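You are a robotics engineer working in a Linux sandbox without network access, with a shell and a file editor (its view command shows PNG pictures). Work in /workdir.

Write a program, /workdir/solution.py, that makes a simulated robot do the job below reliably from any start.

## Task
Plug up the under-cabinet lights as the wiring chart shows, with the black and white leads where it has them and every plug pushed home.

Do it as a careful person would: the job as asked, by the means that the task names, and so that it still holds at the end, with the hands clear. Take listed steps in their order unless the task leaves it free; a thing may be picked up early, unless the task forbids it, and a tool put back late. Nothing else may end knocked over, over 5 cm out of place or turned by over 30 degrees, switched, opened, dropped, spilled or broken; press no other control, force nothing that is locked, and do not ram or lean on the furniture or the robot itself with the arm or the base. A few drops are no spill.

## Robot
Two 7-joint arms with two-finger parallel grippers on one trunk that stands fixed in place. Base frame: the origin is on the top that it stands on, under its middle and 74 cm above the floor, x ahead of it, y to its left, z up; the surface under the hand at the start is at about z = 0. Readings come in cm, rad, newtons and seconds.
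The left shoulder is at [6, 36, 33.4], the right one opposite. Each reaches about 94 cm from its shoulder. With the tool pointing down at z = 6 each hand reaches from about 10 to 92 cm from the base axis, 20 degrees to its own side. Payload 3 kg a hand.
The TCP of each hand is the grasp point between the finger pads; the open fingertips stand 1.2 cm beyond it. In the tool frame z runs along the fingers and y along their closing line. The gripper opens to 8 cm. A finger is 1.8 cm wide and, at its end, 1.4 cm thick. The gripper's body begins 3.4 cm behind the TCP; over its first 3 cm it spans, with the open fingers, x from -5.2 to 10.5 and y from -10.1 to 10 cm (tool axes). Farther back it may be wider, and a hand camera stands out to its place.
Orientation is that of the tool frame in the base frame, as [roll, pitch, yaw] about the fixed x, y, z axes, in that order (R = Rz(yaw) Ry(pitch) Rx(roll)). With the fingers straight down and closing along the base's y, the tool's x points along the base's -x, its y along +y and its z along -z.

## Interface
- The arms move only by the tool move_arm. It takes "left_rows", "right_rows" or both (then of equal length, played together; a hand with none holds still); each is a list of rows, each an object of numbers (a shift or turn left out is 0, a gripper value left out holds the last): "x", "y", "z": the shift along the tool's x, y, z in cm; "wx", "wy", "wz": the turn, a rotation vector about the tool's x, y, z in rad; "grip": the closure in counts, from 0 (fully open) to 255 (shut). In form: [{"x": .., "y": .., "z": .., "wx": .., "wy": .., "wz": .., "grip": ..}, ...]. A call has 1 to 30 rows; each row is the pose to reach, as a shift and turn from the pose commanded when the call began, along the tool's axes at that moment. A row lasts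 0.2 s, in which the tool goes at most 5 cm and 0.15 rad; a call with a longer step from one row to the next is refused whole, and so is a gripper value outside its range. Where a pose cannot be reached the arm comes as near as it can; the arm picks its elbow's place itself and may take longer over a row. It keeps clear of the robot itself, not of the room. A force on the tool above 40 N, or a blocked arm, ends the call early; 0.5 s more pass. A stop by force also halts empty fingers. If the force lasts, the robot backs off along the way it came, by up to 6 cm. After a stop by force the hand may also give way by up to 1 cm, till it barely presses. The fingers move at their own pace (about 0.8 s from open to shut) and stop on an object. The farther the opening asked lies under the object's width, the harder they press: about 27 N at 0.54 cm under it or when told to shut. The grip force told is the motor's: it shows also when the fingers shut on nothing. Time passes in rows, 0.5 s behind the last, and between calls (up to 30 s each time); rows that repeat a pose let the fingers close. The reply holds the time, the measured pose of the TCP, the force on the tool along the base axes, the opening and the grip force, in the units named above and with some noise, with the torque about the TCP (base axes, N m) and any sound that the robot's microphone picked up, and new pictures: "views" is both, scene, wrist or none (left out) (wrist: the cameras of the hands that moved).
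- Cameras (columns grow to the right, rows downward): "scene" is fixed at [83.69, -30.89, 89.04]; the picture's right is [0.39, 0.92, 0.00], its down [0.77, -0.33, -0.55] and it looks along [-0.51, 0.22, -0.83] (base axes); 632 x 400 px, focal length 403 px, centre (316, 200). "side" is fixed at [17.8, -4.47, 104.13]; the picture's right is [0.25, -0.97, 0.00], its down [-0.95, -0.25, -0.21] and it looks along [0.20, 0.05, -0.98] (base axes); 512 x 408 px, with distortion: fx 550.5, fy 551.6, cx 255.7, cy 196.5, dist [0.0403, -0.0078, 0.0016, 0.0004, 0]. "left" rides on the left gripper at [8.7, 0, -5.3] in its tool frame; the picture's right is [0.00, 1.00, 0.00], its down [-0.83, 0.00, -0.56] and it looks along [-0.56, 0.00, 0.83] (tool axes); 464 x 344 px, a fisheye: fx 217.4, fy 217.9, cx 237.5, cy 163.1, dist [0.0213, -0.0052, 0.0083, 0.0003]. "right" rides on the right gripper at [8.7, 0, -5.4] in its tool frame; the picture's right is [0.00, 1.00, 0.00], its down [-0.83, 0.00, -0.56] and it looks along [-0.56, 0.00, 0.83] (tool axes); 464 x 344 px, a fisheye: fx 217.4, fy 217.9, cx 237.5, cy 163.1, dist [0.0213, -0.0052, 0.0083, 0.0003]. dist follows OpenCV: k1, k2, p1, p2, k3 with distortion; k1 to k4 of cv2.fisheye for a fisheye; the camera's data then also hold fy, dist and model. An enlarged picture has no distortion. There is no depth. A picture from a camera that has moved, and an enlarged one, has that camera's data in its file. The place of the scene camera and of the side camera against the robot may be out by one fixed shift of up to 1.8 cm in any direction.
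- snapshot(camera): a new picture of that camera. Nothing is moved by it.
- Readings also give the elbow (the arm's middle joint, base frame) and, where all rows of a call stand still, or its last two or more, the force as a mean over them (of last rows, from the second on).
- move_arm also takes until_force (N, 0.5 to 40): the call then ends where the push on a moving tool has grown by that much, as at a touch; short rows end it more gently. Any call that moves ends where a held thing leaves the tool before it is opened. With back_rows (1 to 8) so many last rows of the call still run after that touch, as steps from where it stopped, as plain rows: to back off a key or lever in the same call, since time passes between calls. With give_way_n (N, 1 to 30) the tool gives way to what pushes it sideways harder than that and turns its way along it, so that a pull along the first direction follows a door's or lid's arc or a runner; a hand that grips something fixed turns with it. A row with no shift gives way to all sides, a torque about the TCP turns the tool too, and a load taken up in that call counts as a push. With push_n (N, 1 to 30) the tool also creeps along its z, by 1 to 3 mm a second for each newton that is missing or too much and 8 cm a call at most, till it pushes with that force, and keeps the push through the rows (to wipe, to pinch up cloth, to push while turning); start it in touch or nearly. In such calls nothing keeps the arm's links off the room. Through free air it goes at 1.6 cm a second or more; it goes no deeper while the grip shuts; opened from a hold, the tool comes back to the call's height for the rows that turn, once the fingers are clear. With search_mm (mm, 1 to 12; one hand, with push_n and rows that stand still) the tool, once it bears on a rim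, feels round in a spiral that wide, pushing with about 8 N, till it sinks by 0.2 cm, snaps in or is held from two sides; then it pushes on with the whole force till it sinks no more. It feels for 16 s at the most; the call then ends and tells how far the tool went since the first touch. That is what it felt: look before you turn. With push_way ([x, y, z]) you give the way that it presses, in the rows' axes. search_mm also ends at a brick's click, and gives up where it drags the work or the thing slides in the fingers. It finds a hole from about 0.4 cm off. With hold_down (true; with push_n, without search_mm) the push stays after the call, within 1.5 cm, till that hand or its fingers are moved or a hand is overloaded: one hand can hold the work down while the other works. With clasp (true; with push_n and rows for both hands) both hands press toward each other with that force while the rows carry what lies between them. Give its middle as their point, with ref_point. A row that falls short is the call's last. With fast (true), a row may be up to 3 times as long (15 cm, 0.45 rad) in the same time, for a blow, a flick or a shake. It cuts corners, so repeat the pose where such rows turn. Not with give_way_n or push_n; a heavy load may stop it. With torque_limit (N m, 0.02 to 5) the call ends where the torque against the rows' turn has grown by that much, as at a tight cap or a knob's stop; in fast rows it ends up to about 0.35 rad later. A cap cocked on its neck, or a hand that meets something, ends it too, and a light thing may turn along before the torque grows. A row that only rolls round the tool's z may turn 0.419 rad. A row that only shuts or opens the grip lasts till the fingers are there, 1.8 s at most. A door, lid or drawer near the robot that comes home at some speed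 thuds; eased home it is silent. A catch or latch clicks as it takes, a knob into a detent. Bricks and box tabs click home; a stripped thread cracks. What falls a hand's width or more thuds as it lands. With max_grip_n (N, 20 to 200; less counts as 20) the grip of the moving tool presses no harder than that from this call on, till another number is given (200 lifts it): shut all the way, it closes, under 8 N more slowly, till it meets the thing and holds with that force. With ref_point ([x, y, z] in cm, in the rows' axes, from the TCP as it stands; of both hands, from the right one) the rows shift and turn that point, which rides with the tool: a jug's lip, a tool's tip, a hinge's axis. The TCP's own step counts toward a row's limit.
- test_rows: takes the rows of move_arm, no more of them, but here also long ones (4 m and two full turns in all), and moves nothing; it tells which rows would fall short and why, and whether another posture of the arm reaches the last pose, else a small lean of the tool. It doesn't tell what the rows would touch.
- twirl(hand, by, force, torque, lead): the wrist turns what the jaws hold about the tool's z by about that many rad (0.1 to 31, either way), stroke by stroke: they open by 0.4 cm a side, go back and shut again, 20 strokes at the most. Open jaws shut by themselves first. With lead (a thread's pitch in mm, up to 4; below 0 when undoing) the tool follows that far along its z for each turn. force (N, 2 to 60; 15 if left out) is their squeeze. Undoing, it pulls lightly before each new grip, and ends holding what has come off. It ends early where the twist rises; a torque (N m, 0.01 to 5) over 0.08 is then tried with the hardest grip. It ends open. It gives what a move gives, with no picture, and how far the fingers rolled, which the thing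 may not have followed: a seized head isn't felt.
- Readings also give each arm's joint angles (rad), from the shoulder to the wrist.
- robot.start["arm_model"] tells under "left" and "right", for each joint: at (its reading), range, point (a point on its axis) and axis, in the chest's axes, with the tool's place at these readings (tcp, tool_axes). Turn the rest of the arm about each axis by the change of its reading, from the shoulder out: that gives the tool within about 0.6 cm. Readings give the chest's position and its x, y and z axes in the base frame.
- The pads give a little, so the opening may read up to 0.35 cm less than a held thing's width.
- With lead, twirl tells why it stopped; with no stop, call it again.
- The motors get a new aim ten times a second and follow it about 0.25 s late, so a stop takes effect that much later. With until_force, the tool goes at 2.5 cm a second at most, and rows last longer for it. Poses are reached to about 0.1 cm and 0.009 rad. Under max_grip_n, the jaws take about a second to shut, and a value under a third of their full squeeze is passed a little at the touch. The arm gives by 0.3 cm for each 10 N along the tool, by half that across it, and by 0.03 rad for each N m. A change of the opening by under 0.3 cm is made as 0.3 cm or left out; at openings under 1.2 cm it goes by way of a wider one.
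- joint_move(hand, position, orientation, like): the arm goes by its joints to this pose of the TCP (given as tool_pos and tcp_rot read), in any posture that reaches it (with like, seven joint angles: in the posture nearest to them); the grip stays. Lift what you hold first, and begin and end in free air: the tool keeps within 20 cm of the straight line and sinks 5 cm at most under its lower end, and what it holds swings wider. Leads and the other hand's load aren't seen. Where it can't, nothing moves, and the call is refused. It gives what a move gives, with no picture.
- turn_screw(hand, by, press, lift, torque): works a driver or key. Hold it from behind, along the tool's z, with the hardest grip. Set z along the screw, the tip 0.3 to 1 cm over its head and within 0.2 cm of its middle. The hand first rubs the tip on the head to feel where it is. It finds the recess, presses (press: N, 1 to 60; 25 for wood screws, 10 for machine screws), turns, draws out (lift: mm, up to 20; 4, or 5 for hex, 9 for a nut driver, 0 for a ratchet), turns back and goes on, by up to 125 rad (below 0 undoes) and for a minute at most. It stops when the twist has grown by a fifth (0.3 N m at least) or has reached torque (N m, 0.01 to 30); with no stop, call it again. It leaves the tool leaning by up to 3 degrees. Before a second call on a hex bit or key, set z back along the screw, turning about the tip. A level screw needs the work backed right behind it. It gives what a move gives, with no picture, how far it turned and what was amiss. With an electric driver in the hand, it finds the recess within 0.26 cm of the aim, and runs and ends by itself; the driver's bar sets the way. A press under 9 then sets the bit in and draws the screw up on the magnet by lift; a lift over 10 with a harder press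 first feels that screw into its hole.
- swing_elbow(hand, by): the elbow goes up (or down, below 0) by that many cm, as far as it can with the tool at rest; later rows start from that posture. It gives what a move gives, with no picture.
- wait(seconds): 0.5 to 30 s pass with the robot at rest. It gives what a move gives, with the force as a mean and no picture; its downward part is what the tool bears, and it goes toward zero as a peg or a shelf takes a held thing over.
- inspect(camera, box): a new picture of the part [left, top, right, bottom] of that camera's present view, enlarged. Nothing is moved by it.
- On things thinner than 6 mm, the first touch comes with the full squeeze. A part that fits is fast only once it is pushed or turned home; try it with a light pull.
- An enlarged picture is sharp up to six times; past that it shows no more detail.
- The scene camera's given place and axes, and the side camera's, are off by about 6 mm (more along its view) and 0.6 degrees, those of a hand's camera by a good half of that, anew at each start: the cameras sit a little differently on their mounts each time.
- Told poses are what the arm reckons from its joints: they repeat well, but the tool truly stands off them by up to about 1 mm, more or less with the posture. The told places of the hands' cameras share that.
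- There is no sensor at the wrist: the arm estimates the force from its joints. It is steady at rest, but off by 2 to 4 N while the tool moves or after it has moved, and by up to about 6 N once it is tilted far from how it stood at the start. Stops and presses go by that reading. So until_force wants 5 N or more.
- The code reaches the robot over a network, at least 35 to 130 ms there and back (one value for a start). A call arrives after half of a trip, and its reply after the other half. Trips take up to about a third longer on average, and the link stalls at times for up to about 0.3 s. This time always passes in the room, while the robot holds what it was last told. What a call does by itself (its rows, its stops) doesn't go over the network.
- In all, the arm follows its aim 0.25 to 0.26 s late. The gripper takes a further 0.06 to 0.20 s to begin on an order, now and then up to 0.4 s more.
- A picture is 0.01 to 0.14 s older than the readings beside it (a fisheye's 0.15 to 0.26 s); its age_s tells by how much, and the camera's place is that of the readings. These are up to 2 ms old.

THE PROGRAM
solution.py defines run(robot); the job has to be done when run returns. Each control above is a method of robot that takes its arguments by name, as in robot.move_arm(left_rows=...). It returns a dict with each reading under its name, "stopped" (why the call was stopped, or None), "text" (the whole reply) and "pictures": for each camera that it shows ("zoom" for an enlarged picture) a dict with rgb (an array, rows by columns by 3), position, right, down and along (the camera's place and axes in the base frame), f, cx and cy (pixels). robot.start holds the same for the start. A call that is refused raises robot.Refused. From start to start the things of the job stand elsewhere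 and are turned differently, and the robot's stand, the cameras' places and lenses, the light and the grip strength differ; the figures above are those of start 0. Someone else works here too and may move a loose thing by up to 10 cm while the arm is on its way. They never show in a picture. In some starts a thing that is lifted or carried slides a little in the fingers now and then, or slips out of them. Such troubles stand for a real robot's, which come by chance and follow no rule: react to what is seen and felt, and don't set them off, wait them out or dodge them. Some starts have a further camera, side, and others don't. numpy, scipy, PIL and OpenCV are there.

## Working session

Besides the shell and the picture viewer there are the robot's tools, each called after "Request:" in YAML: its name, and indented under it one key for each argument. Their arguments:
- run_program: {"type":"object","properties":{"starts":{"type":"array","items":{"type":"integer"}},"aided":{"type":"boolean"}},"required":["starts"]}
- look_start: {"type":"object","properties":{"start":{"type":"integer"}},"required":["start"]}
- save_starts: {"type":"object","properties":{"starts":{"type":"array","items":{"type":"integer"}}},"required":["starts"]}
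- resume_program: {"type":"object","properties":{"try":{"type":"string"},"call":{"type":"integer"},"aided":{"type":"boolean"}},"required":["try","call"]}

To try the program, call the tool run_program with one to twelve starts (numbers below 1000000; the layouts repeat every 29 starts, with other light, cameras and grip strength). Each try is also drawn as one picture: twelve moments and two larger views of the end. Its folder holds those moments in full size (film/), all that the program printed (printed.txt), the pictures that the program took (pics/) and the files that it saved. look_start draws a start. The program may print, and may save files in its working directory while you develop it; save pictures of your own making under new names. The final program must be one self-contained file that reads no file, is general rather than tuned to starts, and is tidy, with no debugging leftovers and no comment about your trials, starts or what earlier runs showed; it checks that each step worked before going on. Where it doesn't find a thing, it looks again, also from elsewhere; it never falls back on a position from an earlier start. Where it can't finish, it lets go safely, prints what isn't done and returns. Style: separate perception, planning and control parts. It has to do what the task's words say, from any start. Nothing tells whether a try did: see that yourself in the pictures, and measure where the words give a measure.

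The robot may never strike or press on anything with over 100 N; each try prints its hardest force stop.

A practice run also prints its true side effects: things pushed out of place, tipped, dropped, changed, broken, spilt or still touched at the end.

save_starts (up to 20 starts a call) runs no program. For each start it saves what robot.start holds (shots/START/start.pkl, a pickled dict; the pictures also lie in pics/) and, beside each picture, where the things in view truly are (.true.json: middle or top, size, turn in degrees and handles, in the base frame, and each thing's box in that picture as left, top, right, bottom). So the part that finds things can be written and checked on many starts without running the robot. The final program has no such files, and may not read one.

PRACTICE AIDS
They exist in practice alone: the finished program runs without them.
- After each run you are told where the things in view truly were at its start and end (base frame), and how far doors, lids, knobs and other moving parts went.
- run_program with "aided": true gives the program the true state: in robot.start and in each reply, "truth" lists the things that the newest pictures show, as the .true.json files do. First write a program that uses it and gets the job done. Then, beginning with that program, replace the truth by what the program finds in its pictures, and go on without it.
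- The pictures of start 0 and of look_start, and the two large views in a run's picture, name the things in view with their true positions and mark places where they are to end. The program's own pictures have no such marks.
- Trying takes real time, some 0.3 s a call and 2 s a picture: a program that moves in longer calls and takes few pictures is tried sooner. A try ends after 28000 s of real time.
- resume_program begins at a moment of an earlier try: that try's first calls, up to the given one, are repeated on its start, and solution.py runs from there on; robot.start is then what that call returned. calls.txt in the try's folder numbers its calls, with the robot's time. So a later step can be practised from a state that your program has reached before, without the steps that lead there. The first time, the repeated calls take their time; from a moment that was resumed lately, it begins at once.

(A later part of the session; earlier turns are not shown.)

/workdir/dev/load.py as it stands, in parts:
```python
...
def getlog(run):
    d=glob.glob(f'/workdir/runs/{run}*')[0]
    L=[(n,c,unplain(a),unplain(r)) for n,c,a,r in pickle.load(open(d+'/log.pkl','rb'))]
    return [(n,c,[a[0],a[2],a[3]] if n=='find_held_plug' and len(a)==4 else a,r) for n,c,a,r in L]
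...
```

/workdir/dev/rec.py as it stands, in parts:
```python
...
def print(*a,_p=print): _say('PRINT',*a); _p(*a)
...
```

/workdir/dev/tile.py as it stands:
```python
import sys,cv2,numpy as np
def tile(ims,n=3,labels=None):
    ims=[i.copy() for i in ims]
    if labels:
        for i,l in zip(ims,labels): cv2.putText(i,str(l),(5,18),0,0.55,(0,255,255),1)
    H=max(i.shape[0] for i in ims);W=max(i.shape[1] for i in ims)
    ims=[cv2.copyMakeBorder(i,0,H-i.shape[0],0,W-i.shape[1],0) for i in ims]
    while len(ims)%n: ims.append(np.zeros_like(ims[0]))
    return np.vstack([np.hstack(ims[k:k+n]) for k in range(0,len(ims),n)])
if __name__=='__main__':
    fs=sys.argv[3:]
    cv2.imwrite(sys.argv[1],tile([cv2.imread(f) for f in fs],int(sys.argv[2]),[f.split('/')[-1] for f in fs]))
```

```bash
cd /workdir && cat dev/t_push.py; cat dev/rec.py; cat dev/build.sh; grep -n "push_n" runs/025_start128/log.txt | head -40
```

```text
exec(open('/workdir/dev/load.py').read())
for run in sorted(d.split('/')[-1] for p in sys.argv[1:] for d in glob.glob(f'/workdir/runs/{p}*')):
    L=[x for x in getlog(run) if x[0]=='call']; W=[]
    for i,(n,c,a,r) in enumerate(L):
        side=a.get('hand') or ('left' if 'left_rows' in a else 'right')
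        if '40 N' in str(r.get('stopped')) or 'above' in str(r.get('stopped')): print('   ',c,r['stopped'][:100],r[side+'_tool_pos'])
        if 'push_n' in a:
            w=[v for k,v in r.items() if 'went since' in k]; p0=L[i-2][3]; p1=L[i-1][3]
            W.append(np.r_[w[0] if w else [np.nan]*3,np.array(r[side+'_tool_pos'])-p0[side+'_tool_pos'],np.degrees(r[side+'_tcp_rot'][1]-p0[side+'_tcp_rot'][1]),r['time']-p1['time'],'snap' in str(r.get('heard'))])
    W=np.array(W); print(run,len(W),np.nanmean(W,0),np.nanstd(W,0)[[0,1,2,4,5]])
    for w in W[W[:,-1]==0]: print('     miss',w)


# ---- development recorder (not part of the final program) ----
import pickle as _pk, time as _tm, traceback as _tb
_LOG=[]; _TXT=[]
def _plain(x):
    if isinstance(x,(View,Pose,Plug,Lead,Rail,Grasp,Step,Wire)): return ('@',type(x).__name__,{k:_plain(v) for k,v in vars(x).items()})
    if isinstance(x,(list,tuple)): return [_plain(v) for v in x]
    if isinstance(x,dict): return {k:_plain(v) for k,v in x.items()}
    if isinstance(x,(Scene,TableMap,Hand,Job)): return None
    return x
def _say(*a): _TXT.append(' '.join(str(np.round(v,2)) if isinstance(v,(np.ndarray,float)) else str(v) for v in a))
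_N=[0]
def _wrap(name):
    f=globals()[name]
    def g(*a,**k):
        pa=_plain(a); r=f(*a,**k); _LOG.append((name,_N[0],pa,_plain(r)))
        if name=='next_step' and r: _say('== call',_N[0],'step',SOCKETS[r.socket],r.plug.colour,r.grasp.side,r.plug.pose.position[:2],'yaw',round(np.degrees(r.plug.pose.yaw)),'clash',float(r.grasp.clash),'pitch',r.grasp.pitch,'cost',float(r.cost),*(('DRAG',r.grasp.along,r.grasp.skew,(r.aside.position-r.grasp.tool.position)[:2]) if r.aside else ()))
        if name=='next_step' and not r: _say('== call',_N[0],'NO STEP')
        if name=='read_chart': _say('chart',r and ' '.join('%s%d-%d'%(x.colour[0],*x.sockets) for x in r))
        if name=='plan_roll' and r: _say('roll',r)
        if name=='find_leads': _say('leads',a[1][0].colour,np.array([l.cost for l in r]).round(0),[len(l.cord)/2 for l in r])
        if name in('find_resting_plug','find_held_plug'):
            g0=a[1].pose if name=='find_resting_plug' else a[1]
            d=r and g0.inverse().then(r)
            _say(_N[0],name[5:],*((d.position,np.degrees(Rotation.from_matrix(d.axes).as_rotvec()).round(1)) if r else ['NONE']))
        if name=='meeting_point': _say('mouth',r,r-a[1])
        if name=='find_socket' and r is None: _say('socket NONE')
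        return r
    globals()[name]=g
for _n in ('find_mount','find_resting_plug','find_held_plug','find_socket','meeting_point','next_step','find_leads','find_rail','read_chart','plan_roll'): _wrap(_n)
_tm_init=TableMap.__init__
def _tmi(self,views,low,high,cell):
    _LOG.append(('table',_N[0],_plain((views,low,high,cell)),None)); _tm_init(self,views,low,high,cell)
TableMap.__init__=_tmi
class _Robot:
    def __init__(s,r): s._r=r; s.start=r.start; s.Refused=r.Refused
    def __getattr__(s,n):
        def g(**k):
            rep=getattr(s._r,n)(**k); _N[0]+=1
            if n!='inspect':
                side=k.get('hand') or ('left' if 'left_rows' in k else 'right')
                if n=='joint_move': _say('  call',_N[0],'unwind',side,rep[side+'_joint angles'],rep[side+'_tool_pos'],rep['time'])
                _LOG.append(('call',_N[0],k,{a:b for a,b in rep.items() if a not in('pictures','text')}))
                if rep.get('stopped') or rep.get('heard') or 'push_n' in k: _say('  call',_N[0],side,'stopped:',str(rep.get('stopped')).split(': ',1)[-1][:70],'heard:',rep.get('heard'),rep[side+'_tool_pos'],'F',rep[side+'_contact_force'],'gap',rep[side+'_finger_gap'],*[(b) for a,b in rep.items() if 'went since' in a])
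            elif rep.get('truth'): _LOG.append(('truth',_N[0],None,rep['truth']))
            return rep
        return g
_run=run
def print(*a,_p=print): _say('PRINT',*a); _p(*a)
def run(robot):
    try: _run(_Robot(robot))
    except Exception: print(_tb.format_exc())
    open('log.txt','w').write('\n'.join(_TXT)+'\n'); _pk.dump(_LOG,open('log.pkl','wb'))
#!/bin/bash
cd /workdir; cat src/p*.py > solution.py; [ "$1" = final ] || cat dev/rec.py >> solution.py; python3 -c "import ast;ast.parse(open('solution.py').read())"
```

```bash
cd /workdir && sed -n 1,70p runs/025_start135/log.txt | cut -c1-230; grep -n -B12 -A12 "snap home" runs/025_start135/log.txt | cut -c1-230
```

```text
chart b0-1 b2-4 w3-5 w6-8 w7-9 w10-11
leads black [10. 13.] [37.0, 37.5]
leads white [2. 4. 5. 7.] [37.5, 37.5, 37.5, 37.5]
== call 26 step DIMMER OUT black left [44.4  35.42] yaw 0 clash 0.0 pitch 0.0 cost 0.11
29 resting_plug [-0.33  0.23  0.  ] [ 0.   0.  -0.2]
35 held_plug [-0.01  0.   -0.04] [-0.   1.3  0.2]
mouth [48.37 38.04  3.48] [-0.05 -0.02 -0.02]
37 held_plug [ 0.01  0.01 -0.01] [-0.   0.2  0.2]
mouth [48.37 38.04  3.48] [-0.04 -0.02 -0.02]
  call 40 left stopped: it sank and bears again, or is held from two sides; the commanded pose heard: snap [46.94, 38.01, 4.28] F [-1.2, -1.3, -0.4] gap 1.22 [0.64, -0.02, 0.08]
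  call 41 left stopped: it sank and bears again, or is held from two sides; the commanded pose heard: None [46.94, 38.01, 4.33] F [-1.4, -1.8, 0.6] gap 1.22 [0.0, 0.0, 0.05]
leads black [7. 7.] [38.5, 37.5]
leads white [4. 4. 4. 4.] [37.5, 37.5, 37.5, 37.5]
== call 48 step SPLITTER A white left [42.5  16.82] yaw -10 clash 0.0 pitch 0.0 cost 0.15
50 resting_plug [ 0.06 -0.28  0.  ] [ 0.   0.  -0.7]
56 held_plug [-0.02  0.   -0.03] [0.1 0.8 0.4]
mouth [48.39 16.96  3.47] [-0.07 -0.   -0.03]
58 held_plug [-0.  0. -0.] [ 0.   0.1 -0. ]
mouth [48.38 16.95  3.47] [-0.08 -0.01 -0.03]
  call 61 left stopped: it sank and bears again, or is held from two sides; the commanded pose heard: snap [46.97, 16.91, 4.31] F [-1.3, -1.4, -0.4] gap 1.22 [0.59, -0.02, 0.05]
  call 62 left stopped: it sank and bears again, or is held from two sides; the commanded pose heard: None [46.96, 16.92, 4.32] F [-1.6, -0.6, -0.8] gap 1.22 [-0.01, 0.01, 0.02]
leads black [4. 5.] [37.5, 38.5]
leads white [2. 3. 3. 3.] [38.0, 37.5, 38.0, 37.5]
== call 69 step DIMMER IN black left [39.4  45.82] yaw -15 clash 0.0 pitch 0.0 cost 0.19
71 resting_plug [ 0.1  -0.31  0.  ] [ 0.   0.  -3.6]
77 held_plug [-0.02 -0.   -0.04] [-0.2  1.5 -0.1]
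mouth [48.35 43.04  3.48] [-0.06 -0.03 -0.02]
79 held_plug [ 0.01 -0.   -0.01] [0.1 0.3 0. ]
mouth [48.34 43.03  3.47] [-0.07 -0.04 -0.03]
  call 82 left stopped: it sank and bears again, or is held from two sides; the commanded pose heard: snap [46.95, 43.01, 4.32] F [-2.0, -1.4, 0.9] gap 1.22 [0.78, -0.02, 0.02]
  call 83 left stopped: it sank and bears again, or is held from two sides; the commanded pose heard: None [46.95, 43.02, 4.34] F [-1.2, -0.6, 0.2] gap 1.22 [0.0, 0.0, 0.02]
leads black [5. 5.] [38.5, 38.0]
leads white [2. 2. 2. 3.] [38.0, 37.5, 37.5, 37.5]
== call 90 step SUPPLY OUT black left [41.6  52.42] yaw -5 clash 0.05 pitch 0.0 cost 0.22
92 resting_plug [ 0.21 -0.28  0.  ] [ 0.   0.  -1.7]
roll 0.08
98 held_plug [0.07 0.02 0.02] [ 0.5  0.7 -0.1]
mouth [48.35 51.53  3.48] [-0.04 -0.03 -0.02]
100 held_plug [0.02 0.01 0.01] [ 0.6 -0.1  0.1]
mouth [48.35 51.53  3.49] [-0.04 -0.04 -0.01]
  call 103 left stopped: it sank and bears again, or is held from two sides; the commanded pose heard: snap [46.92, 51.46, 4.42] F [-2.5, -0.5, 0.1] gap 1.22 [0.78, 0.0, -0.04]
  call 104 left stopped: it sank and bears again, or is held from two sides; the commanded pose heard: None [46.92, 51.46, 4.44] F [-2.6, -1.2, 0.9] gap 1.22 [0.0, 0.0, 0.02]
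leads black [5. 7.] [38.0, 39.0]
leads white [2. 2. 2. 3.] [37.5, 37.5, 38.0, 38.0]
== call 111 step PUCK 2 white right [38.2  -0.48] yaw 10 clash 0.0 pitch 0.0 cost 0.26
114 resting_plug [-0.11 -0.17  0.  ] [0.  0.  0.3]
120 held_plug [-0.02 -0.01 -0.02] [-0.1  0.5 -0.5]
mouth [48.47 -1.13  3.49] [-0.03 -0.2  -0.01]
122 held_plug [0.01 0.   0.  ] [0.1 0.2 0.4]
mouth [48.44 -1.08  3.5 ] [-0.06 -0.14 -0.  ]
  call 125 right stopped: it sank and bears again, or is held from two sides; the commanded pose heard: snap [46.96, -0.98, 4.34] F [-1.5, -0.3, -0.8] gap 1.22 [0.69, 0.04, 0.02]
  call 126 right stopped: it sank and bears again, or is held from two sides; the commanded pose heard: None [46.97, -0.95, 4.34] F [-1.6, -0.3, -1.3] gap 1.22 [0.0, 0.02, 0.01]
leads black [10. 13.] [38.5, 38.0]
leads white [3. 3. 4. 4.] [37.5, 38.0, 37.5, 37.5]
== call 133 step SPLITTER B white left [37.5   5.72] yaw 15 clash 0.0 pitch 0.0 cost -0.41
136 resting_plug [-0.13  0.34  0.  ] [0.  0.  0.6]
142 held_plug [-0.02  0.   -0.03] [0.  0.8 0. ]
mouth [48.38 12.15  3.46] [-0.09 -0.02 -0.04]
144 held_plug [-0.   -0.   -0.01] [-0.1  0.3 -0. ]
mouth [48.38 12.14  3.47] [-0.09 -0.03 -0.03]
  call 147 left stopped: it sank and bears again, or is held from two sides; the commanded pose heard: snap [46.93, 12.11, 4.27] F [-1.1, -1.3, 1.0] gap 1.22 [0.78, -0.03, 0.06]
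  call 148 left stopped: it sank and bears again, or is held from two sides; the commanded pose heard: None [46.93, 12.1, 4.32] F [-2.6, -1.8, 1.0] gap 1.22 [0.0, -0.01, 0.05]
leads black [6. 7.] [38.0, 39.0]
leads white [3. 3. 4. 4.] [38.5, 38.0, 37.5, 37.5]
== call 155 step SPLITTER C white left [40.1  -6.28] yaw 5 clash 0.0 pitch 0.0 cost 0.38
157 resting_plug [-0.05 -0.12  0.  ] [0.  0.  1.2]
163 held_plug [-0.02  0.   -0.02] [0.1 0.6 0. ]
mouth [48.38  7.34  3.46] [-0.1  -0.03 -0.04]
165 held_plug [ 0.01  0.   -0.  ] [ 0.   0.4 -0.1]
mouth [48.39  7.33  3.47] [-0.09 -0.04 -0.03]
96-leads white [1. 2. 2. 6.] [38.0, 38.0, 37.5, 38.5]
97-== call 219 step LIGHT BAR LINK white right [38.6  -5.58] yaw 50 clash 0.0 pitch 0.0 cost -0.36
98-221 resting_plug [-0.03  0.29  0.  ] [ 0.   0.  -1.8]
99-227 held_plug [ 0.   -0.01  0.  ] [-0.1  0.9  0.1]
100-mouth [ 48.5  -17.52   3.49] [-0.03 -0.08 -0.01]
101-229 held_plug [0.01 0.   0.  ] [-0.2  0.7 -0.3]
102-mouth [ 48.49 -17.51   3.48] [-0.04 -0.08 -0.02]
103-  call 231 right stopped: the force on the tool changed by as much as was asked; the commanded p heard: None [46.18, -17.53, 4.2] F [-0.1, 0.2, -1.3] gap 1.22
104-  call 232 right stopped: it sank and bears again, or is held from two sides; the commanded pose heard: None [46.67, -17.47, 4.39] F [-2.5, -0.1, -1.9] gap 1.22 [0.45, 0.04, 0.17]
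105-  call 233 right stopped: it sank and bears again, or is held from two sides; the commanded pose heard: None [46.68, -17.43, 4.38] F [-1.9, -0.3, -1.6] gap 1.22 [0.0, 0.04, -0.01]
106-  call 234 right stopped: it sank and bears again, or is held from two sides; the commanded pose heard: None [46.66, -17.42, 4.39] F [-1.0, -0.5, -1.7] gap 1.22 [0.01, 0.02, 0.01]
107-  call 235 right stopped: it sank and bears again, or is held from two sides; the commanded pose heard: None [46.68, -17.42, 4.41] F [-0.8, -0.8, -1.9] gap 1.22 [0.01, 0.0, 0.03]
108:PRINT The plug for LIGHT BAR LINK needs another try: the plug didn't snap home
109-243 resting_plug NONE
110-245 resting_plug NONE
111-247 resting_plug NONE
112-leads black [10. 13.] [38.5, 38.0]
113-leads white [2. 2. 2. 2.] [38.0, 37.5, 38.5, 38.5]
114-== call 251 step LIGHT BAR LINK white right [38.7  -5.68] yaw 45 clash 0.0 pitch 0.0 cost 1.02 DRAG 3.0 0.0 [-3.52 -3.55]
115-253 resting_plug [0.03 0.34 0.  ] [0. 0. 0.]
116-  call 269 unwind right [1.119, -0.082, -0.363, 1.621, 0.326, 1.946, 0.829] [34.26, -0.18, 53.69] 614.2
117-leads black [ 8. 13.] [38.5, 38.0]
118-leads white [2. 3. 3. 5.] [37.5, 38.0, 38.0, 38.0]
119-== call 269 step LIGHT BAR LINK white right [34.6  -7.68] yaw 60 clash 0.07 pitch 0.0 cost 1.02
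120-271 resting_plug [0.29 0.21 0.  ] [ 0.   0.  -0.6]
```

```bash
cd /workdir && sed -n 88,135p runs/025_start135/log.txt | cut -c1-230; cat dev/v_pick.py dev/v_calls.py; ls runs/025_start135 runs/025_start135/pics | head -40
```

```text
200 resting_plug [-0.3   0.24  0.  ] [0.  0.  1.2]
206 held_plug [-0.01 -0.   -0.02] [-0.2  0.7 -0.4]
mouth [48.52 -9.54  3.5 ] [ 0.   -0.11  0.  ]
208 held_plug [-0.01 -0.01 -0.  ] [-0.2  0.2 -0. ]
mouth [48.5  -9.53  3.49] [-0.01 -0.1  -0.01]
  call 211 right stopped: it sank and bears again, or is held from two sides; the commanded pose heard: snap [46.97, -9.5, 4.41] F [-0.1, 0.8, -1.2] gap 1.22 [0.71, 0.05, 0.05]
  call 212 right stopped: it sank and bears again, or is held from two sides; the commanded pose heard: None [46.98, -9.48, 4.45] F [-1.5, 0.0, -1.5] gap 1.22 [0.01, 0.02, 0.04]
leads black [ 8. 12.] [38.5, 38.0]
leads white [1. 2. 2. 6.] [38.0, 38.0, 37.5, 38.5]
== call 219 step LIGHT BAR LINK white right [38.6  -5.58] yaw 50 clash 0.0 pitch 0.0 cost -0.36
221 resting_plug [-0.03  0.29  0.  ] [ 0.   0.  -1.8]
227 held_plug [ 0.   -0.01  0.  ] [-0.1  0.9  0.1]
mouth [ 48.5  -17.52   3.49] [-0.03 -0.08 -0.01]
229 held_plug [0.01 0.   0.  ] [-0.2  0.7 -0.3]
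mouth [ 48.49 -17.51   3.48] [-0.04 -0.08 -0.02]
  call 231 right stopped: the force on the tool changed by as much as was asked; the commanded p heard: None [46.18, -17.53, 4.2] F [-0.1, 0.2, -1.3] gap 1.22
  call 232 right stopped: it sank and bears again, or is held from two sides; the commanded pose heard: None [46.67, -17.47, 4.39] F [-2.5, -0.1, -1.9] gap 1.22 [0.45, 0.04, 0.17]
  call 233 right stopped: it sank and bears again, or is held from two sides; the commanded pose heard: None [46.68, -17.43, 4.38] F [-1.9, -0.3, -1.6] gap 1.22 [0.0, 0.04, -0.01]
  call 234 right stopped: it sank and bears again, or is held from two sides; the commanded pose heard: None [46.66, -17.42, 4.39] F [-1.0, -0.5, -1.7] gap 1.22 [0.01, 0.02, 0.01]
  call 235 right stopped: it sank and bears again, or is held from two sides; the commanded pose heard: None [46.68, -17.42, 4.41] F [-0.8, -0.8, -1.9] gap 1.22 [0.01, 0.0, 0.03]
PRINT The plug for LIGHT BAR LINK needs another try: the plug didn't snap home
243 resting_plug NONE
245 resting_plug NONE
247 resting_plug NONE
leads black [10. 13.] [38.5, 38.0]
leads white [2. 2. 2. 2.] [38.0, 37.5, 38.5, 38.5]
== call 251 step LIGHT BAR LINK white right [38.7  -5.68] yaw 45 clash 0.0 pitch 0.0 cost 1.02 DRAG 3.0 0.0 [-3.52 -3.55]
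253 resting_plug [0.03 0.34 0.  ] [0. 0. 0.]
  call 269 unwind right [1.119, -0.082, -0.363, 1.621, 0.326, 1.946, 0.829] [34.26, -0.18, 53.69] 614.2
leads black [ 8. 13.] [38.5, 38.0]
leads white [2. 3. 3. 5.] [37.5, 38.0, 38.0, 38.0]
== call 269 step LIGHT BAR LINK white right [34.6  -7.68] yaw 60 clash 0.07 pitch 0.0 cost 1.02
271 resting_plug [0.29 0.21 0.  ] [ 0.   0.  -0.6]
277 held_plug [ 0.02 -0.   -0.  ] [-0.1  0.6  0.1]
mouth [ 48.52 -17.52   3.5 ] [-0.01 -0.09 -0.  ]
279 held_plug [ 0.   -0.01  0.01] [-0.2  0.5 -0.4]
mouth [ 48.49 -17.5    3.48] [-0.04 -0.07 -0.02]
  call 282 right stopped: it sank and bears again, or is held from two sides; the commanded pose heard: snap [47.36, -17.48, 4.34] F [-0.8, 1.9, -1.9] gap 1.22 [0.68, 0.03, 0.04]
  call 283 right stopped: it sank and bears again, or is held from two sides; the commanded pose heard: None [47.36, -17.47, 4.35] F [-1.0, 1.6, -2.8] gap 1.22 [0.0, 0.01, 0.0]
  call 291 unwind right [1.227, -0.091, -0.464, 1.625, 0.316, 1.943, 0.838] [34.31, -0.39, 53.8] 663.7
leads black [ 8. 12.] [38.5, 38.0]
leads white [2. 2. 2. 2.] [38.0, 38.0, 38.0, 38.5]
== call 291 step SPLITTER IN black left [44.3  28.52] yaw 0 clash 0.0 pitch 0.0 cost 1.48
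294 resting_plug [-0.21  0.13  0.  ] [ 0.   0.  -0.1]
300 held_plug [-0.03 -0.   -0.05] [-0.   1.5 -0.1]
mouth [48.37 21.72  3.47] [-0.08 -0.04 -0.03]
302 held_plug [ 0.01  0.01 -0.01] [0.1 0.  0. ]
mouth [48.37 21.72  3.47] [-0.08 -0.04 -0.03]
# v_pick.py RUN:call ... : close pictures with the fitted (green) or guessed (red) outline
exec(open('/workdir/dev/load.py').read())
ims=[];labs=[];logs={}
for arg in sys.argv[1:]:
    run,cs=arg.split(':'); L=logs.setdefault(run,None) or getlog(run); logs[run]=L
    for call in map(int,cs.split(',')):
        for n,c,a,r in L:
            if c!=call or n not in('find_resting_plug','find_held_plug'): continue
            v=a[0]; im=(255*(bgr(v)/255.)**0.75).astype(np.uint8); r2=globals()[n](*a)
            pose=r2 or (a[1].pose if n=='find_resting_plug' else a[1])
            for p in v.project(pose.apply(silhouette(v,pose)[0])): cv2.circle(im,tuple(np.round(p).astype(int).tolist()),1,(0,255,0) if r2 else (0,0,255),-1)
            ims.append(im); labs.append(f'{run[-4:]}:{c}')
cv2.imwrite('dev/t.png',tile(ims[:9],3,labs))
exec(open('/workdir/dev/load.py').read())
L=getlog(sys.argv[1]); lo,hi=int(sys.argv[2]),int(sys.argv[3])
for n,c,a,r in L:
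    if n=='call' and lo<=c<=hi:
        side=a.get('hand') or ('left' if 'left_rows' in a else 'right'); rows=a.get(side+'_rows',[{}])
        last=rows[-1]
        print(c,side[0],len(rows),'to',np.array([last.get(k,0) for k in 'xyz']),'g',rows[0].get('grip'),a.get('until_force',''),'->',r[side+'_tool_pos'],np.degrees(r[side+'_tcp_rot']).round(0),'F',r[side+'_contact_force'],'gap',r[side+'_finger_gap'],'t',r['time'],'J',np.round(r[side+'_joint angles'],1) if os.environ.get('J') else '',(r.get('stopped') or '')[:40],r.get('heard') or '')
runs/025_start135:
calls.txt
film
film.png
log.pkl
log.txt
pics
printed.txt
solution.py

runs/025_start135/pics:
000_left.json
000_left.png
000_right.json
000_right.png
000_scene.json
000_scene.png
000_side.json
000_side.png
008_zoom.json
008_zoom.png
013_zoom.json
013_zoom.png
017_zoom.json
017_zoom.png
018_zoom.json
018_zoom.png
022_zoom.json
022_zoom.png
023_zoom.json
023_zoom.png
026_zoom.json
026_zoom.png
027_zoom.json
027_zoom.png
029_zoom.json
029_zoom.png
030_zoom.json
030_zoom.png
031_zoom.json
```

```bash
cd /workdir && python3 dev/v_calls.py 025_start135 219 245; python3 dev/v_pick.py 025_start135:221,227,229,243,253,271,277,279
```

```text
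220 r 14 to [-23.9   -5.35  35.65] g 182  -> [38.53, -5.59, 11.06] [ 180.   -0. -130.] F [0.7, 0.5, -0.2] gap 2.27 t 496.4 J   
222 r 4 to [0.18 0.25 2.06] g 182  -> [38.22, -5.54, 8.96] [ 180.   -0. -131.] F [0.8, 0.4, -0.6] gap 2.27 t 498.3 J   
223 r 19 to [-0.01 -0.03  7.51] g None 6.0 -> [38.28, -5.52, 1.47] [-180.    0. -132.] F [0.9, -0.2, -1.8] gap 2.27 t 502.7 J   
224 r 2 to [0 0 0] g 255  -> [38.28, -5.52, 1.46] [-180.    0. -132.] F [1.1, -0.2, -1.7] gap 1.22 t 503.9 J   
225 r 12 to [-0.02 -0.01 -5.54] g None 8.0 -> [38.23, -5.57, 7.01] [-180.    0. -132.] F [0.0, 0.4, -2.4] gap 1.22 t 506.9 J   
226 r 27 to [ 8.98 -7.79 -0.12] g None 8.0 -> [38.04, -17.41, 7.06] [ 180.    0. -180.] F [2.7, 1.2, -2.7] gap 1.22 t 512.8 J   
228 r 17 to [-6.11 -0.14  2.81] g None 8.0 -> [44.12, -17.58, 4.3] [ 180.    1. -180.] F [0.5, -0.1, -1.4] gap 1.22 t 516.9 J   
230 r 6 to [-1.22  0.06  0.04] g None 6.0 -> [45.39, -17.54, 4.32] [ 180.    2. -180.] F [0.1, -0.5, -1.3] gap 1.22 t 518.8 J   
231 r 7 to [-1.05  0.03  0.08] g None 6.0 -> [46.18, -17.53, 4.2] [ 180.    2. -180.] F [-0.1, 0.2, -1.3] gap 1.22 t 521.0 J  stopped in row 7 (right hand): the force 
232 r 2 to [0 0 0] g None  -> [46.67, -17.47, 4.39] [-180.    1.  180.] F [-2.5, -0.1, -1.9] gap 1.22 t 531.4 J  stopped in row 2 (right hand): it sank a 
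233 r 2 to [0 0 0] g None  -> [46.68, -17.43, 4.38] [-179.    1.  179.] F [-1.9, -0.3, -1.6] gap 1.22 t 537.9 J  stopped in row 2 (right hand): it sank a 
234 r 2 to [0 0 0] g None  -> [46.66, -17.42, 4.39] [-179.    0.  179.] F [-1.0, -0.5, -1.7] gap 1.22 t 545.0 J  stopped in row 2 (right hand): it sank a 
235 r 2 to [0 0 0] g None  -> [46.68, -17.42, 4.41] [-178.   -1.  179.] F [-0.8, -0.8, -1.9] gap 1.22 t 550.7 J  stopped in row 2 (right hand): it sank a 
236 r 9 to [ 4.14 -0.07  0.04] g None  -> [42.55, -17.43, 4.39] [-178.   -1.  179.] F [2.0, 0.6, -0.3] gap 1.22 t 553.0 J   
237 r 26 to [ 4.49 11.77 -2.88] g None 8.0 -> [38.25, -5.52, 6.99] [-180.    0. -132.] F [0.5, -0.1, -2.1] gap 1.22 t 558.8 J   
238 r 11 to [0.01 0.02 5.43] g None 6.0 -> [38.26, -5.49, 1.63] [-180.    0. -132.] F [0.1, 0.1, -1.8] gap 1.22 t 561.6 J   
239 r 2 to [0 0 0] g 185  -> [38.26, -5.49, 1.63] [-180.    0. -132.] F [0.1, 0.0, -1.7] gap 2.21 t 562.8 J   
240 r 4 to [-0.01 -0.01 -3.  ] g None  -> [38.24, -5.51, 4.61] [-180.    0. -132.] F [1.2, 1.6, -1.1] gap 2.21 t 564.1 J   
241 r 2 to [-0.01 -0.02 -6.39] g None  -> [38.26, -5.51, 10.98] [-180.    0. -132.] F [-0.8, 0.1, -1.6] gap 2.21 t 565.1 J   
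242 r 10 to [  2.89 -14.58   0.03] g 182  -> [47.18, -17.43, 10.94] [ 180.    0. -180.] F [0.6, -0.5, -1.4] gap 2.21 t 567.7 J   
244 r 7 to [ 0.04 -0.01 -0.06] g 182  -> [47.13, -17.47, 11.05] [-180.   -0. -157.] F [0.0, 0.1, 0.2] gap 2.21 t 570.7 J   
```

View /workdir/dev/t.png

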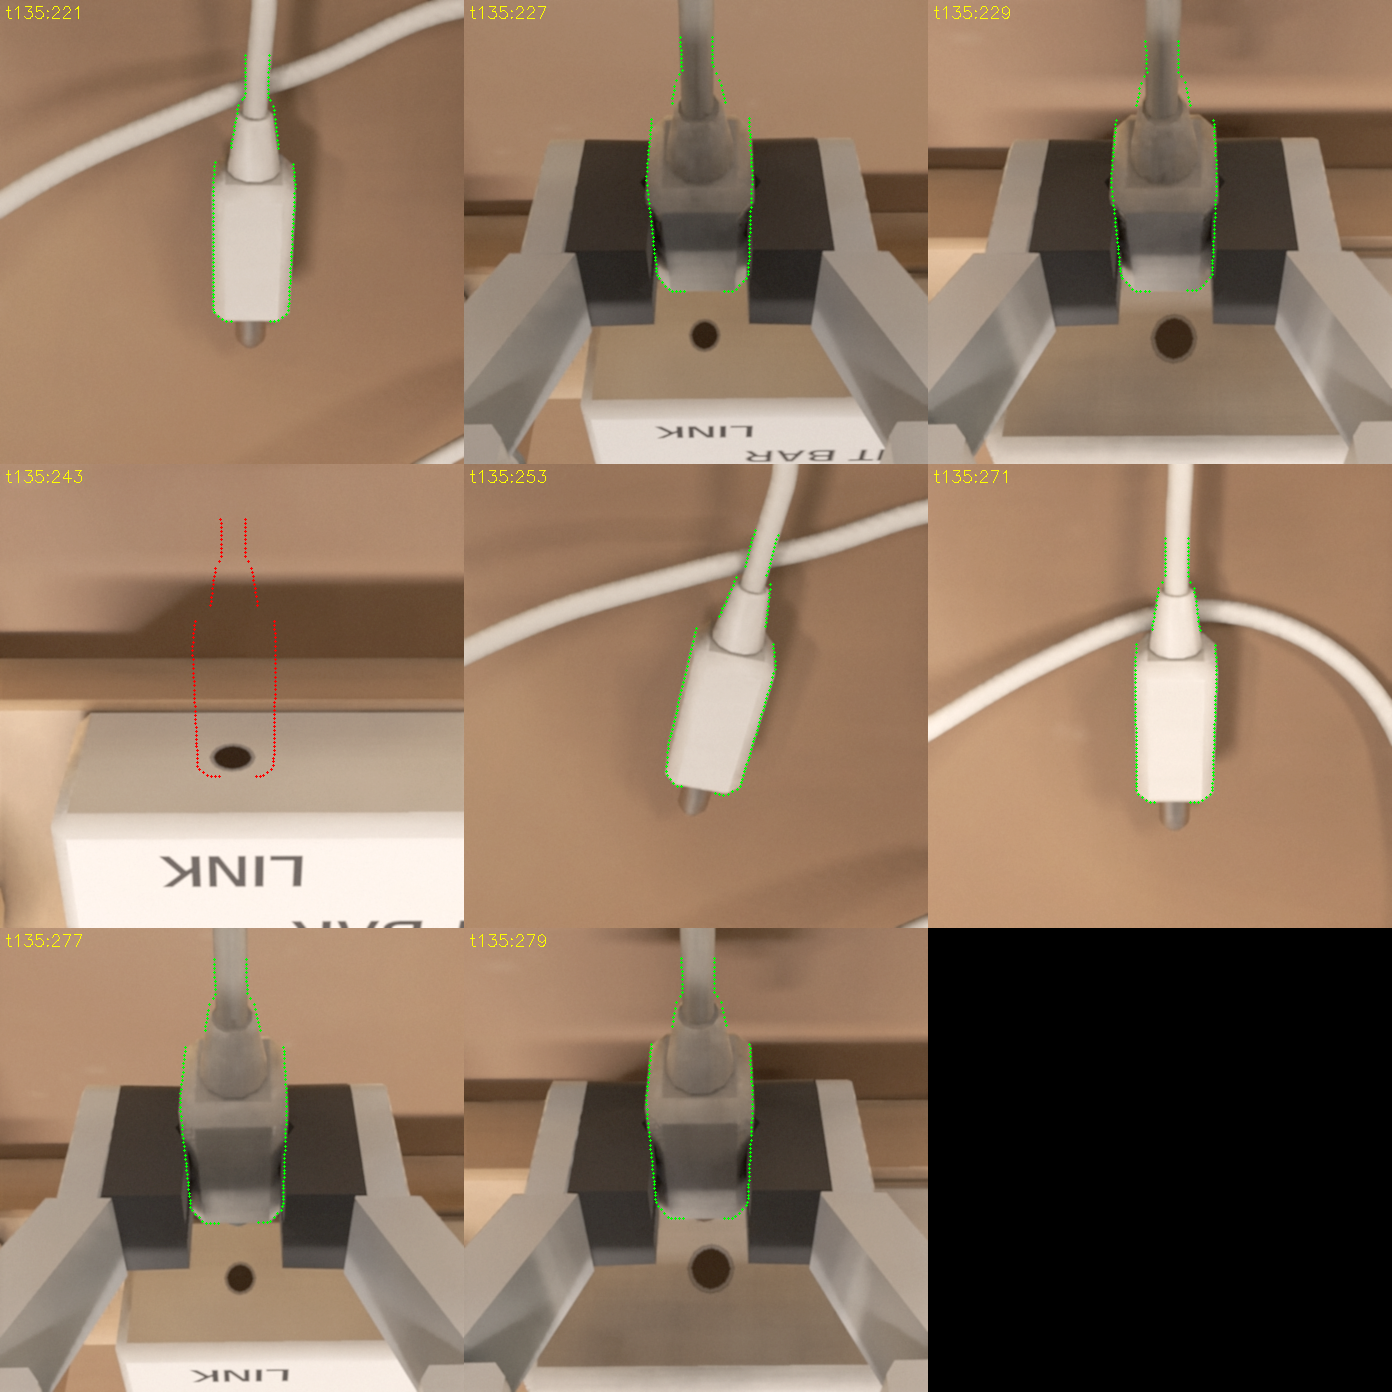

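```bash
cd /workdir && tail -30 runs/024_start125/solution.py; cat runs/024_start125/printed.txt; python3 dev/v_calls.py 023_start125 238 248
```

```text
import numpy as np
def run(robot):
    def show(tag,r):
        z=robot.inspect(camera='left',box=[150,110,330,290])
        t=[x for x in z['truth'] if 'plug' in x['name'] and abs(x['centre'][1]-25)<1]
        print(tag,r['left_tool_pos'],np.degrees(r['left_tcp_rot']).round(1),r['left_contact_force'],r.get('heard'),t)
    show('start',robot.start)
    show('push',robot.move_arm(left_rows=[{},{}],push_n=30,search_mm=6,push_way=[-1,0,0]))
    show('push2',robot.move_arm(left_rows=[{}]*10,push_n=30,push_way=[-1,0,0]))
    show('wiggle',robot.move_arm(left_rows=[{}]*5+[{'wz':0.03}]*3+[{'wz':-0.03}]*3+[{'wy':0.03}]*3+[{'wy':-0.03}]*3+[{}]*3,push_n=25,push_way=[-1,0,0],ref_point=[-1.6,0,0.8]))
    show('open',robot.move_arm(left_rows=[{'grip':185},{}]))
start [46.76, 24.94, 4.23] [-179.8    0.7 -178.1] [4.2, -0.3, -0.6] snap [{'name': 'white plug', 'centre': [46.9, 24.9, 3.5], 'size': [1.3, 1.3, 4.8], 'yaw': -88.0, 'tilt': 90, 'foot_top_z': [2.8, 4.2]}]
push [46.92, 25.0, 4.28] [ 179.5   -0.3 -179.6] [-0.6, -0.4, 0.5] None [{'name': 'white plug', 'centre': [47.1, 25.0, 3.5], 'size': [1.3, 1.3, 4.8], 'yaw': -90.0, 'tilt': 90, 'foot_top_z': [2.8, 4.2]}]
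push2 [46.97, 25.01, 4.25] [ 179.3   -1.4 -179.8] [-29.5, -1.3, 11.4] None [{'name': 'white plug', 'centre': [47.1, 25.0, 3.5], 'size': [1.3, 1.3, 4.8], 'yaw': -90.0, 'tilt': 90, 'foot_top_z': [2.8, 4.2]}]
wiggle [47.01, 25.03, 4.21] [ 179.4   -1.5 -179.7] [-24.5, -1.7, 7.5] None [{'name': 'white plug', 'centre': [47.1, 25.0, 3.5], 'size': [1.3, 1.3, 4.8], 'yaw': -90.0, 'tilt': 91, 'foot_top_z': [2.8, 4.2]}]
open [47.0, 25.04, 4.22] [ 179.4   -1.5 -179.7] [1.1, -1.0, -0.4] None [{'name': 'white plug', 'centre': [47.1, 25.0, 3.5], 'size': [1.3, 1.3, 4.8], 'yaw': -90.0, 'tilt': 91, 'foot_top_z': [2.8, 4.2]}]
238 l 27 to [-4.12 11.25 -0.01] g None 8.0 -> [37.81, 24.96, 7.03] [180.   0. 180.] F [1.7, -1.6, -0.5] gap 1.21 t 517.1 J   
240 l 17 to [-6.15  0.02  2.8 ] g None 8.0 -> [44.03, 25.0, 4.27] [ 180.    1. -179.] F [2.2, -1.3, 1.3] gap 1.21 t 521.4 J   
242 l 6 to [-1.15 -0.03  0.01] g None 6.0 -> [45.18, 24.97, 4.31] [ 180.    1. -179.] F [0.4, -1.2, 0.0] gap 1.21 t 523.4 J   
243 l 8 to [-1.1  -0.    0.06] g None 6.0 -> [46.18, 25.02, 4.18] [-180.    1. -179.] F [-2.4, -0.6, 0.5] gap 1.21 t 525.6 J   
244 l 2 to [0 0 0] g None  -> [46.78, 24.94, 4.26] [-180.    1. -178.] F [4.2, -0.3, -0.6] gap 1.21 t 532.2 J  stopped in row 2 (left hand): it sank an snap
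245 l 2 to [0 0 0] g 185  -> [46.64, 24.97, 4.24] [-180.    1. -178.] F [1.4, -0.5, 0.6] gap 2.22 t 533.5 J   
246 l 4 to [-0.04 -0.01 -3.  ] g None  -> [46.69, 24.93, 7.3] [-180.    1. -178.] F [2.1, -0.9, -0.9] gap 2.22 t 535.0 J   
247 l 1 to [-0.04 -0.01 -3.7 ] g None  -> [46.62, 24.96, 10.94] [-180.    1. -178.] F [2.1, -1.4, 0.7] gap 2.22 t 536.0 J   
248 l 16 to [ 13.09 -24.21 -41.95] g 0  -> [33.86, 0.38, 52.8] [ 180.  -28. -180.] F [0.1, -0.8, 1.3] gap 7.96 t 539.9 J   
```

```bash
cd /workdir && cat > dev/t_second.py <<'E'
exec(open('/workdir/dev/load.py').read())
rows=[]
for run in sorted(d.split('/')[-1] for p in sys.argv[1:] for d in glob.glob(f'/workdir/runs/{p}*')):
    L=[x for x in getlog(run) if x[0]=='call']
    for i,(n,c,a,r) in enumerate(L):
        if 'push_n' in a and 'push_n' not in L[i-1][2]:
            side='left' if 'left_rows' in a else 'right'
            seq=[];j=i
            while 'push_n' in L[j][2]:
                rr=L[j][3]; seq.append((round(rr[side+'_tool_pos'][0]-L[j-1][3][side+'_tool_pos'][0],2),'snap' in str(rr.get('heard')),round(rr['time']-L[j-1][3]['time']),rr[side+'_contact_force']));j+=1
            if len(seq)!=2 or seq[1][0]>0.04 or seq[1][2]>12 or np.linalg.norm(seq[1][3])>6: print(run,c,side,'snap' in str(L[i-1][3].get('heard')),seq)
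            rows.append(seq)
print(len(rows))
E
python3 dev/t_second.py 025
```

```text
025_start128 126 left False [(0.71, True, 8, [-1.6, 0.9, -0.2]), (0.05, False, 5, [-1.0, -0.7, -0.4])]
025_start129 82 left False [(0.32, False, 6, [-0.4, -0.3, -0.8]), (0.42, True, 8, [-2.1, -0.1, 0.7]), (0.01, False, 5, [-2.0, -0.5, -0.5])]
025_start131 110 right False [(0.82, True, 7, [0.9, 1.4, 1.3]), (0.0, False, 17, [-10.2, 17.0, 3.6])]
025_start131 257 right False [(0.76, True, 8, [-0.6, 2.2, 0.2]), (0.05, False, 6, [1.0, 2.1, -0.6])]
025_start133 279 right False [(0.6, True, 9, [-1.6, -1.6, 2.1]), (-0.02, False, 17, [-6.1, -2.8, 7.6])]
025_start135 232 right False [(0.49, False, 10, [-2.5, -0.1, -1.9]), (0.01, False, 6, [-1.9, -0.3, -1.6]), (-0.02, False, 7, [-1.0, -0.5, -1.7]), (0.02, False, 6, [-0.8, -0.8, -1.9])]
025_start138 60 right False [(0.79, True, 8, [-2.9, -0.2, -0.9]), (0.05, False, 6, [-3.1, 0.0, 0.0])]
025_start139 313 left False [(0.77, True, 4, [-0.9, 3.1, 1.4]), (0.05, False, 17, [-3.0, -4.4, -6.0])]
145
```

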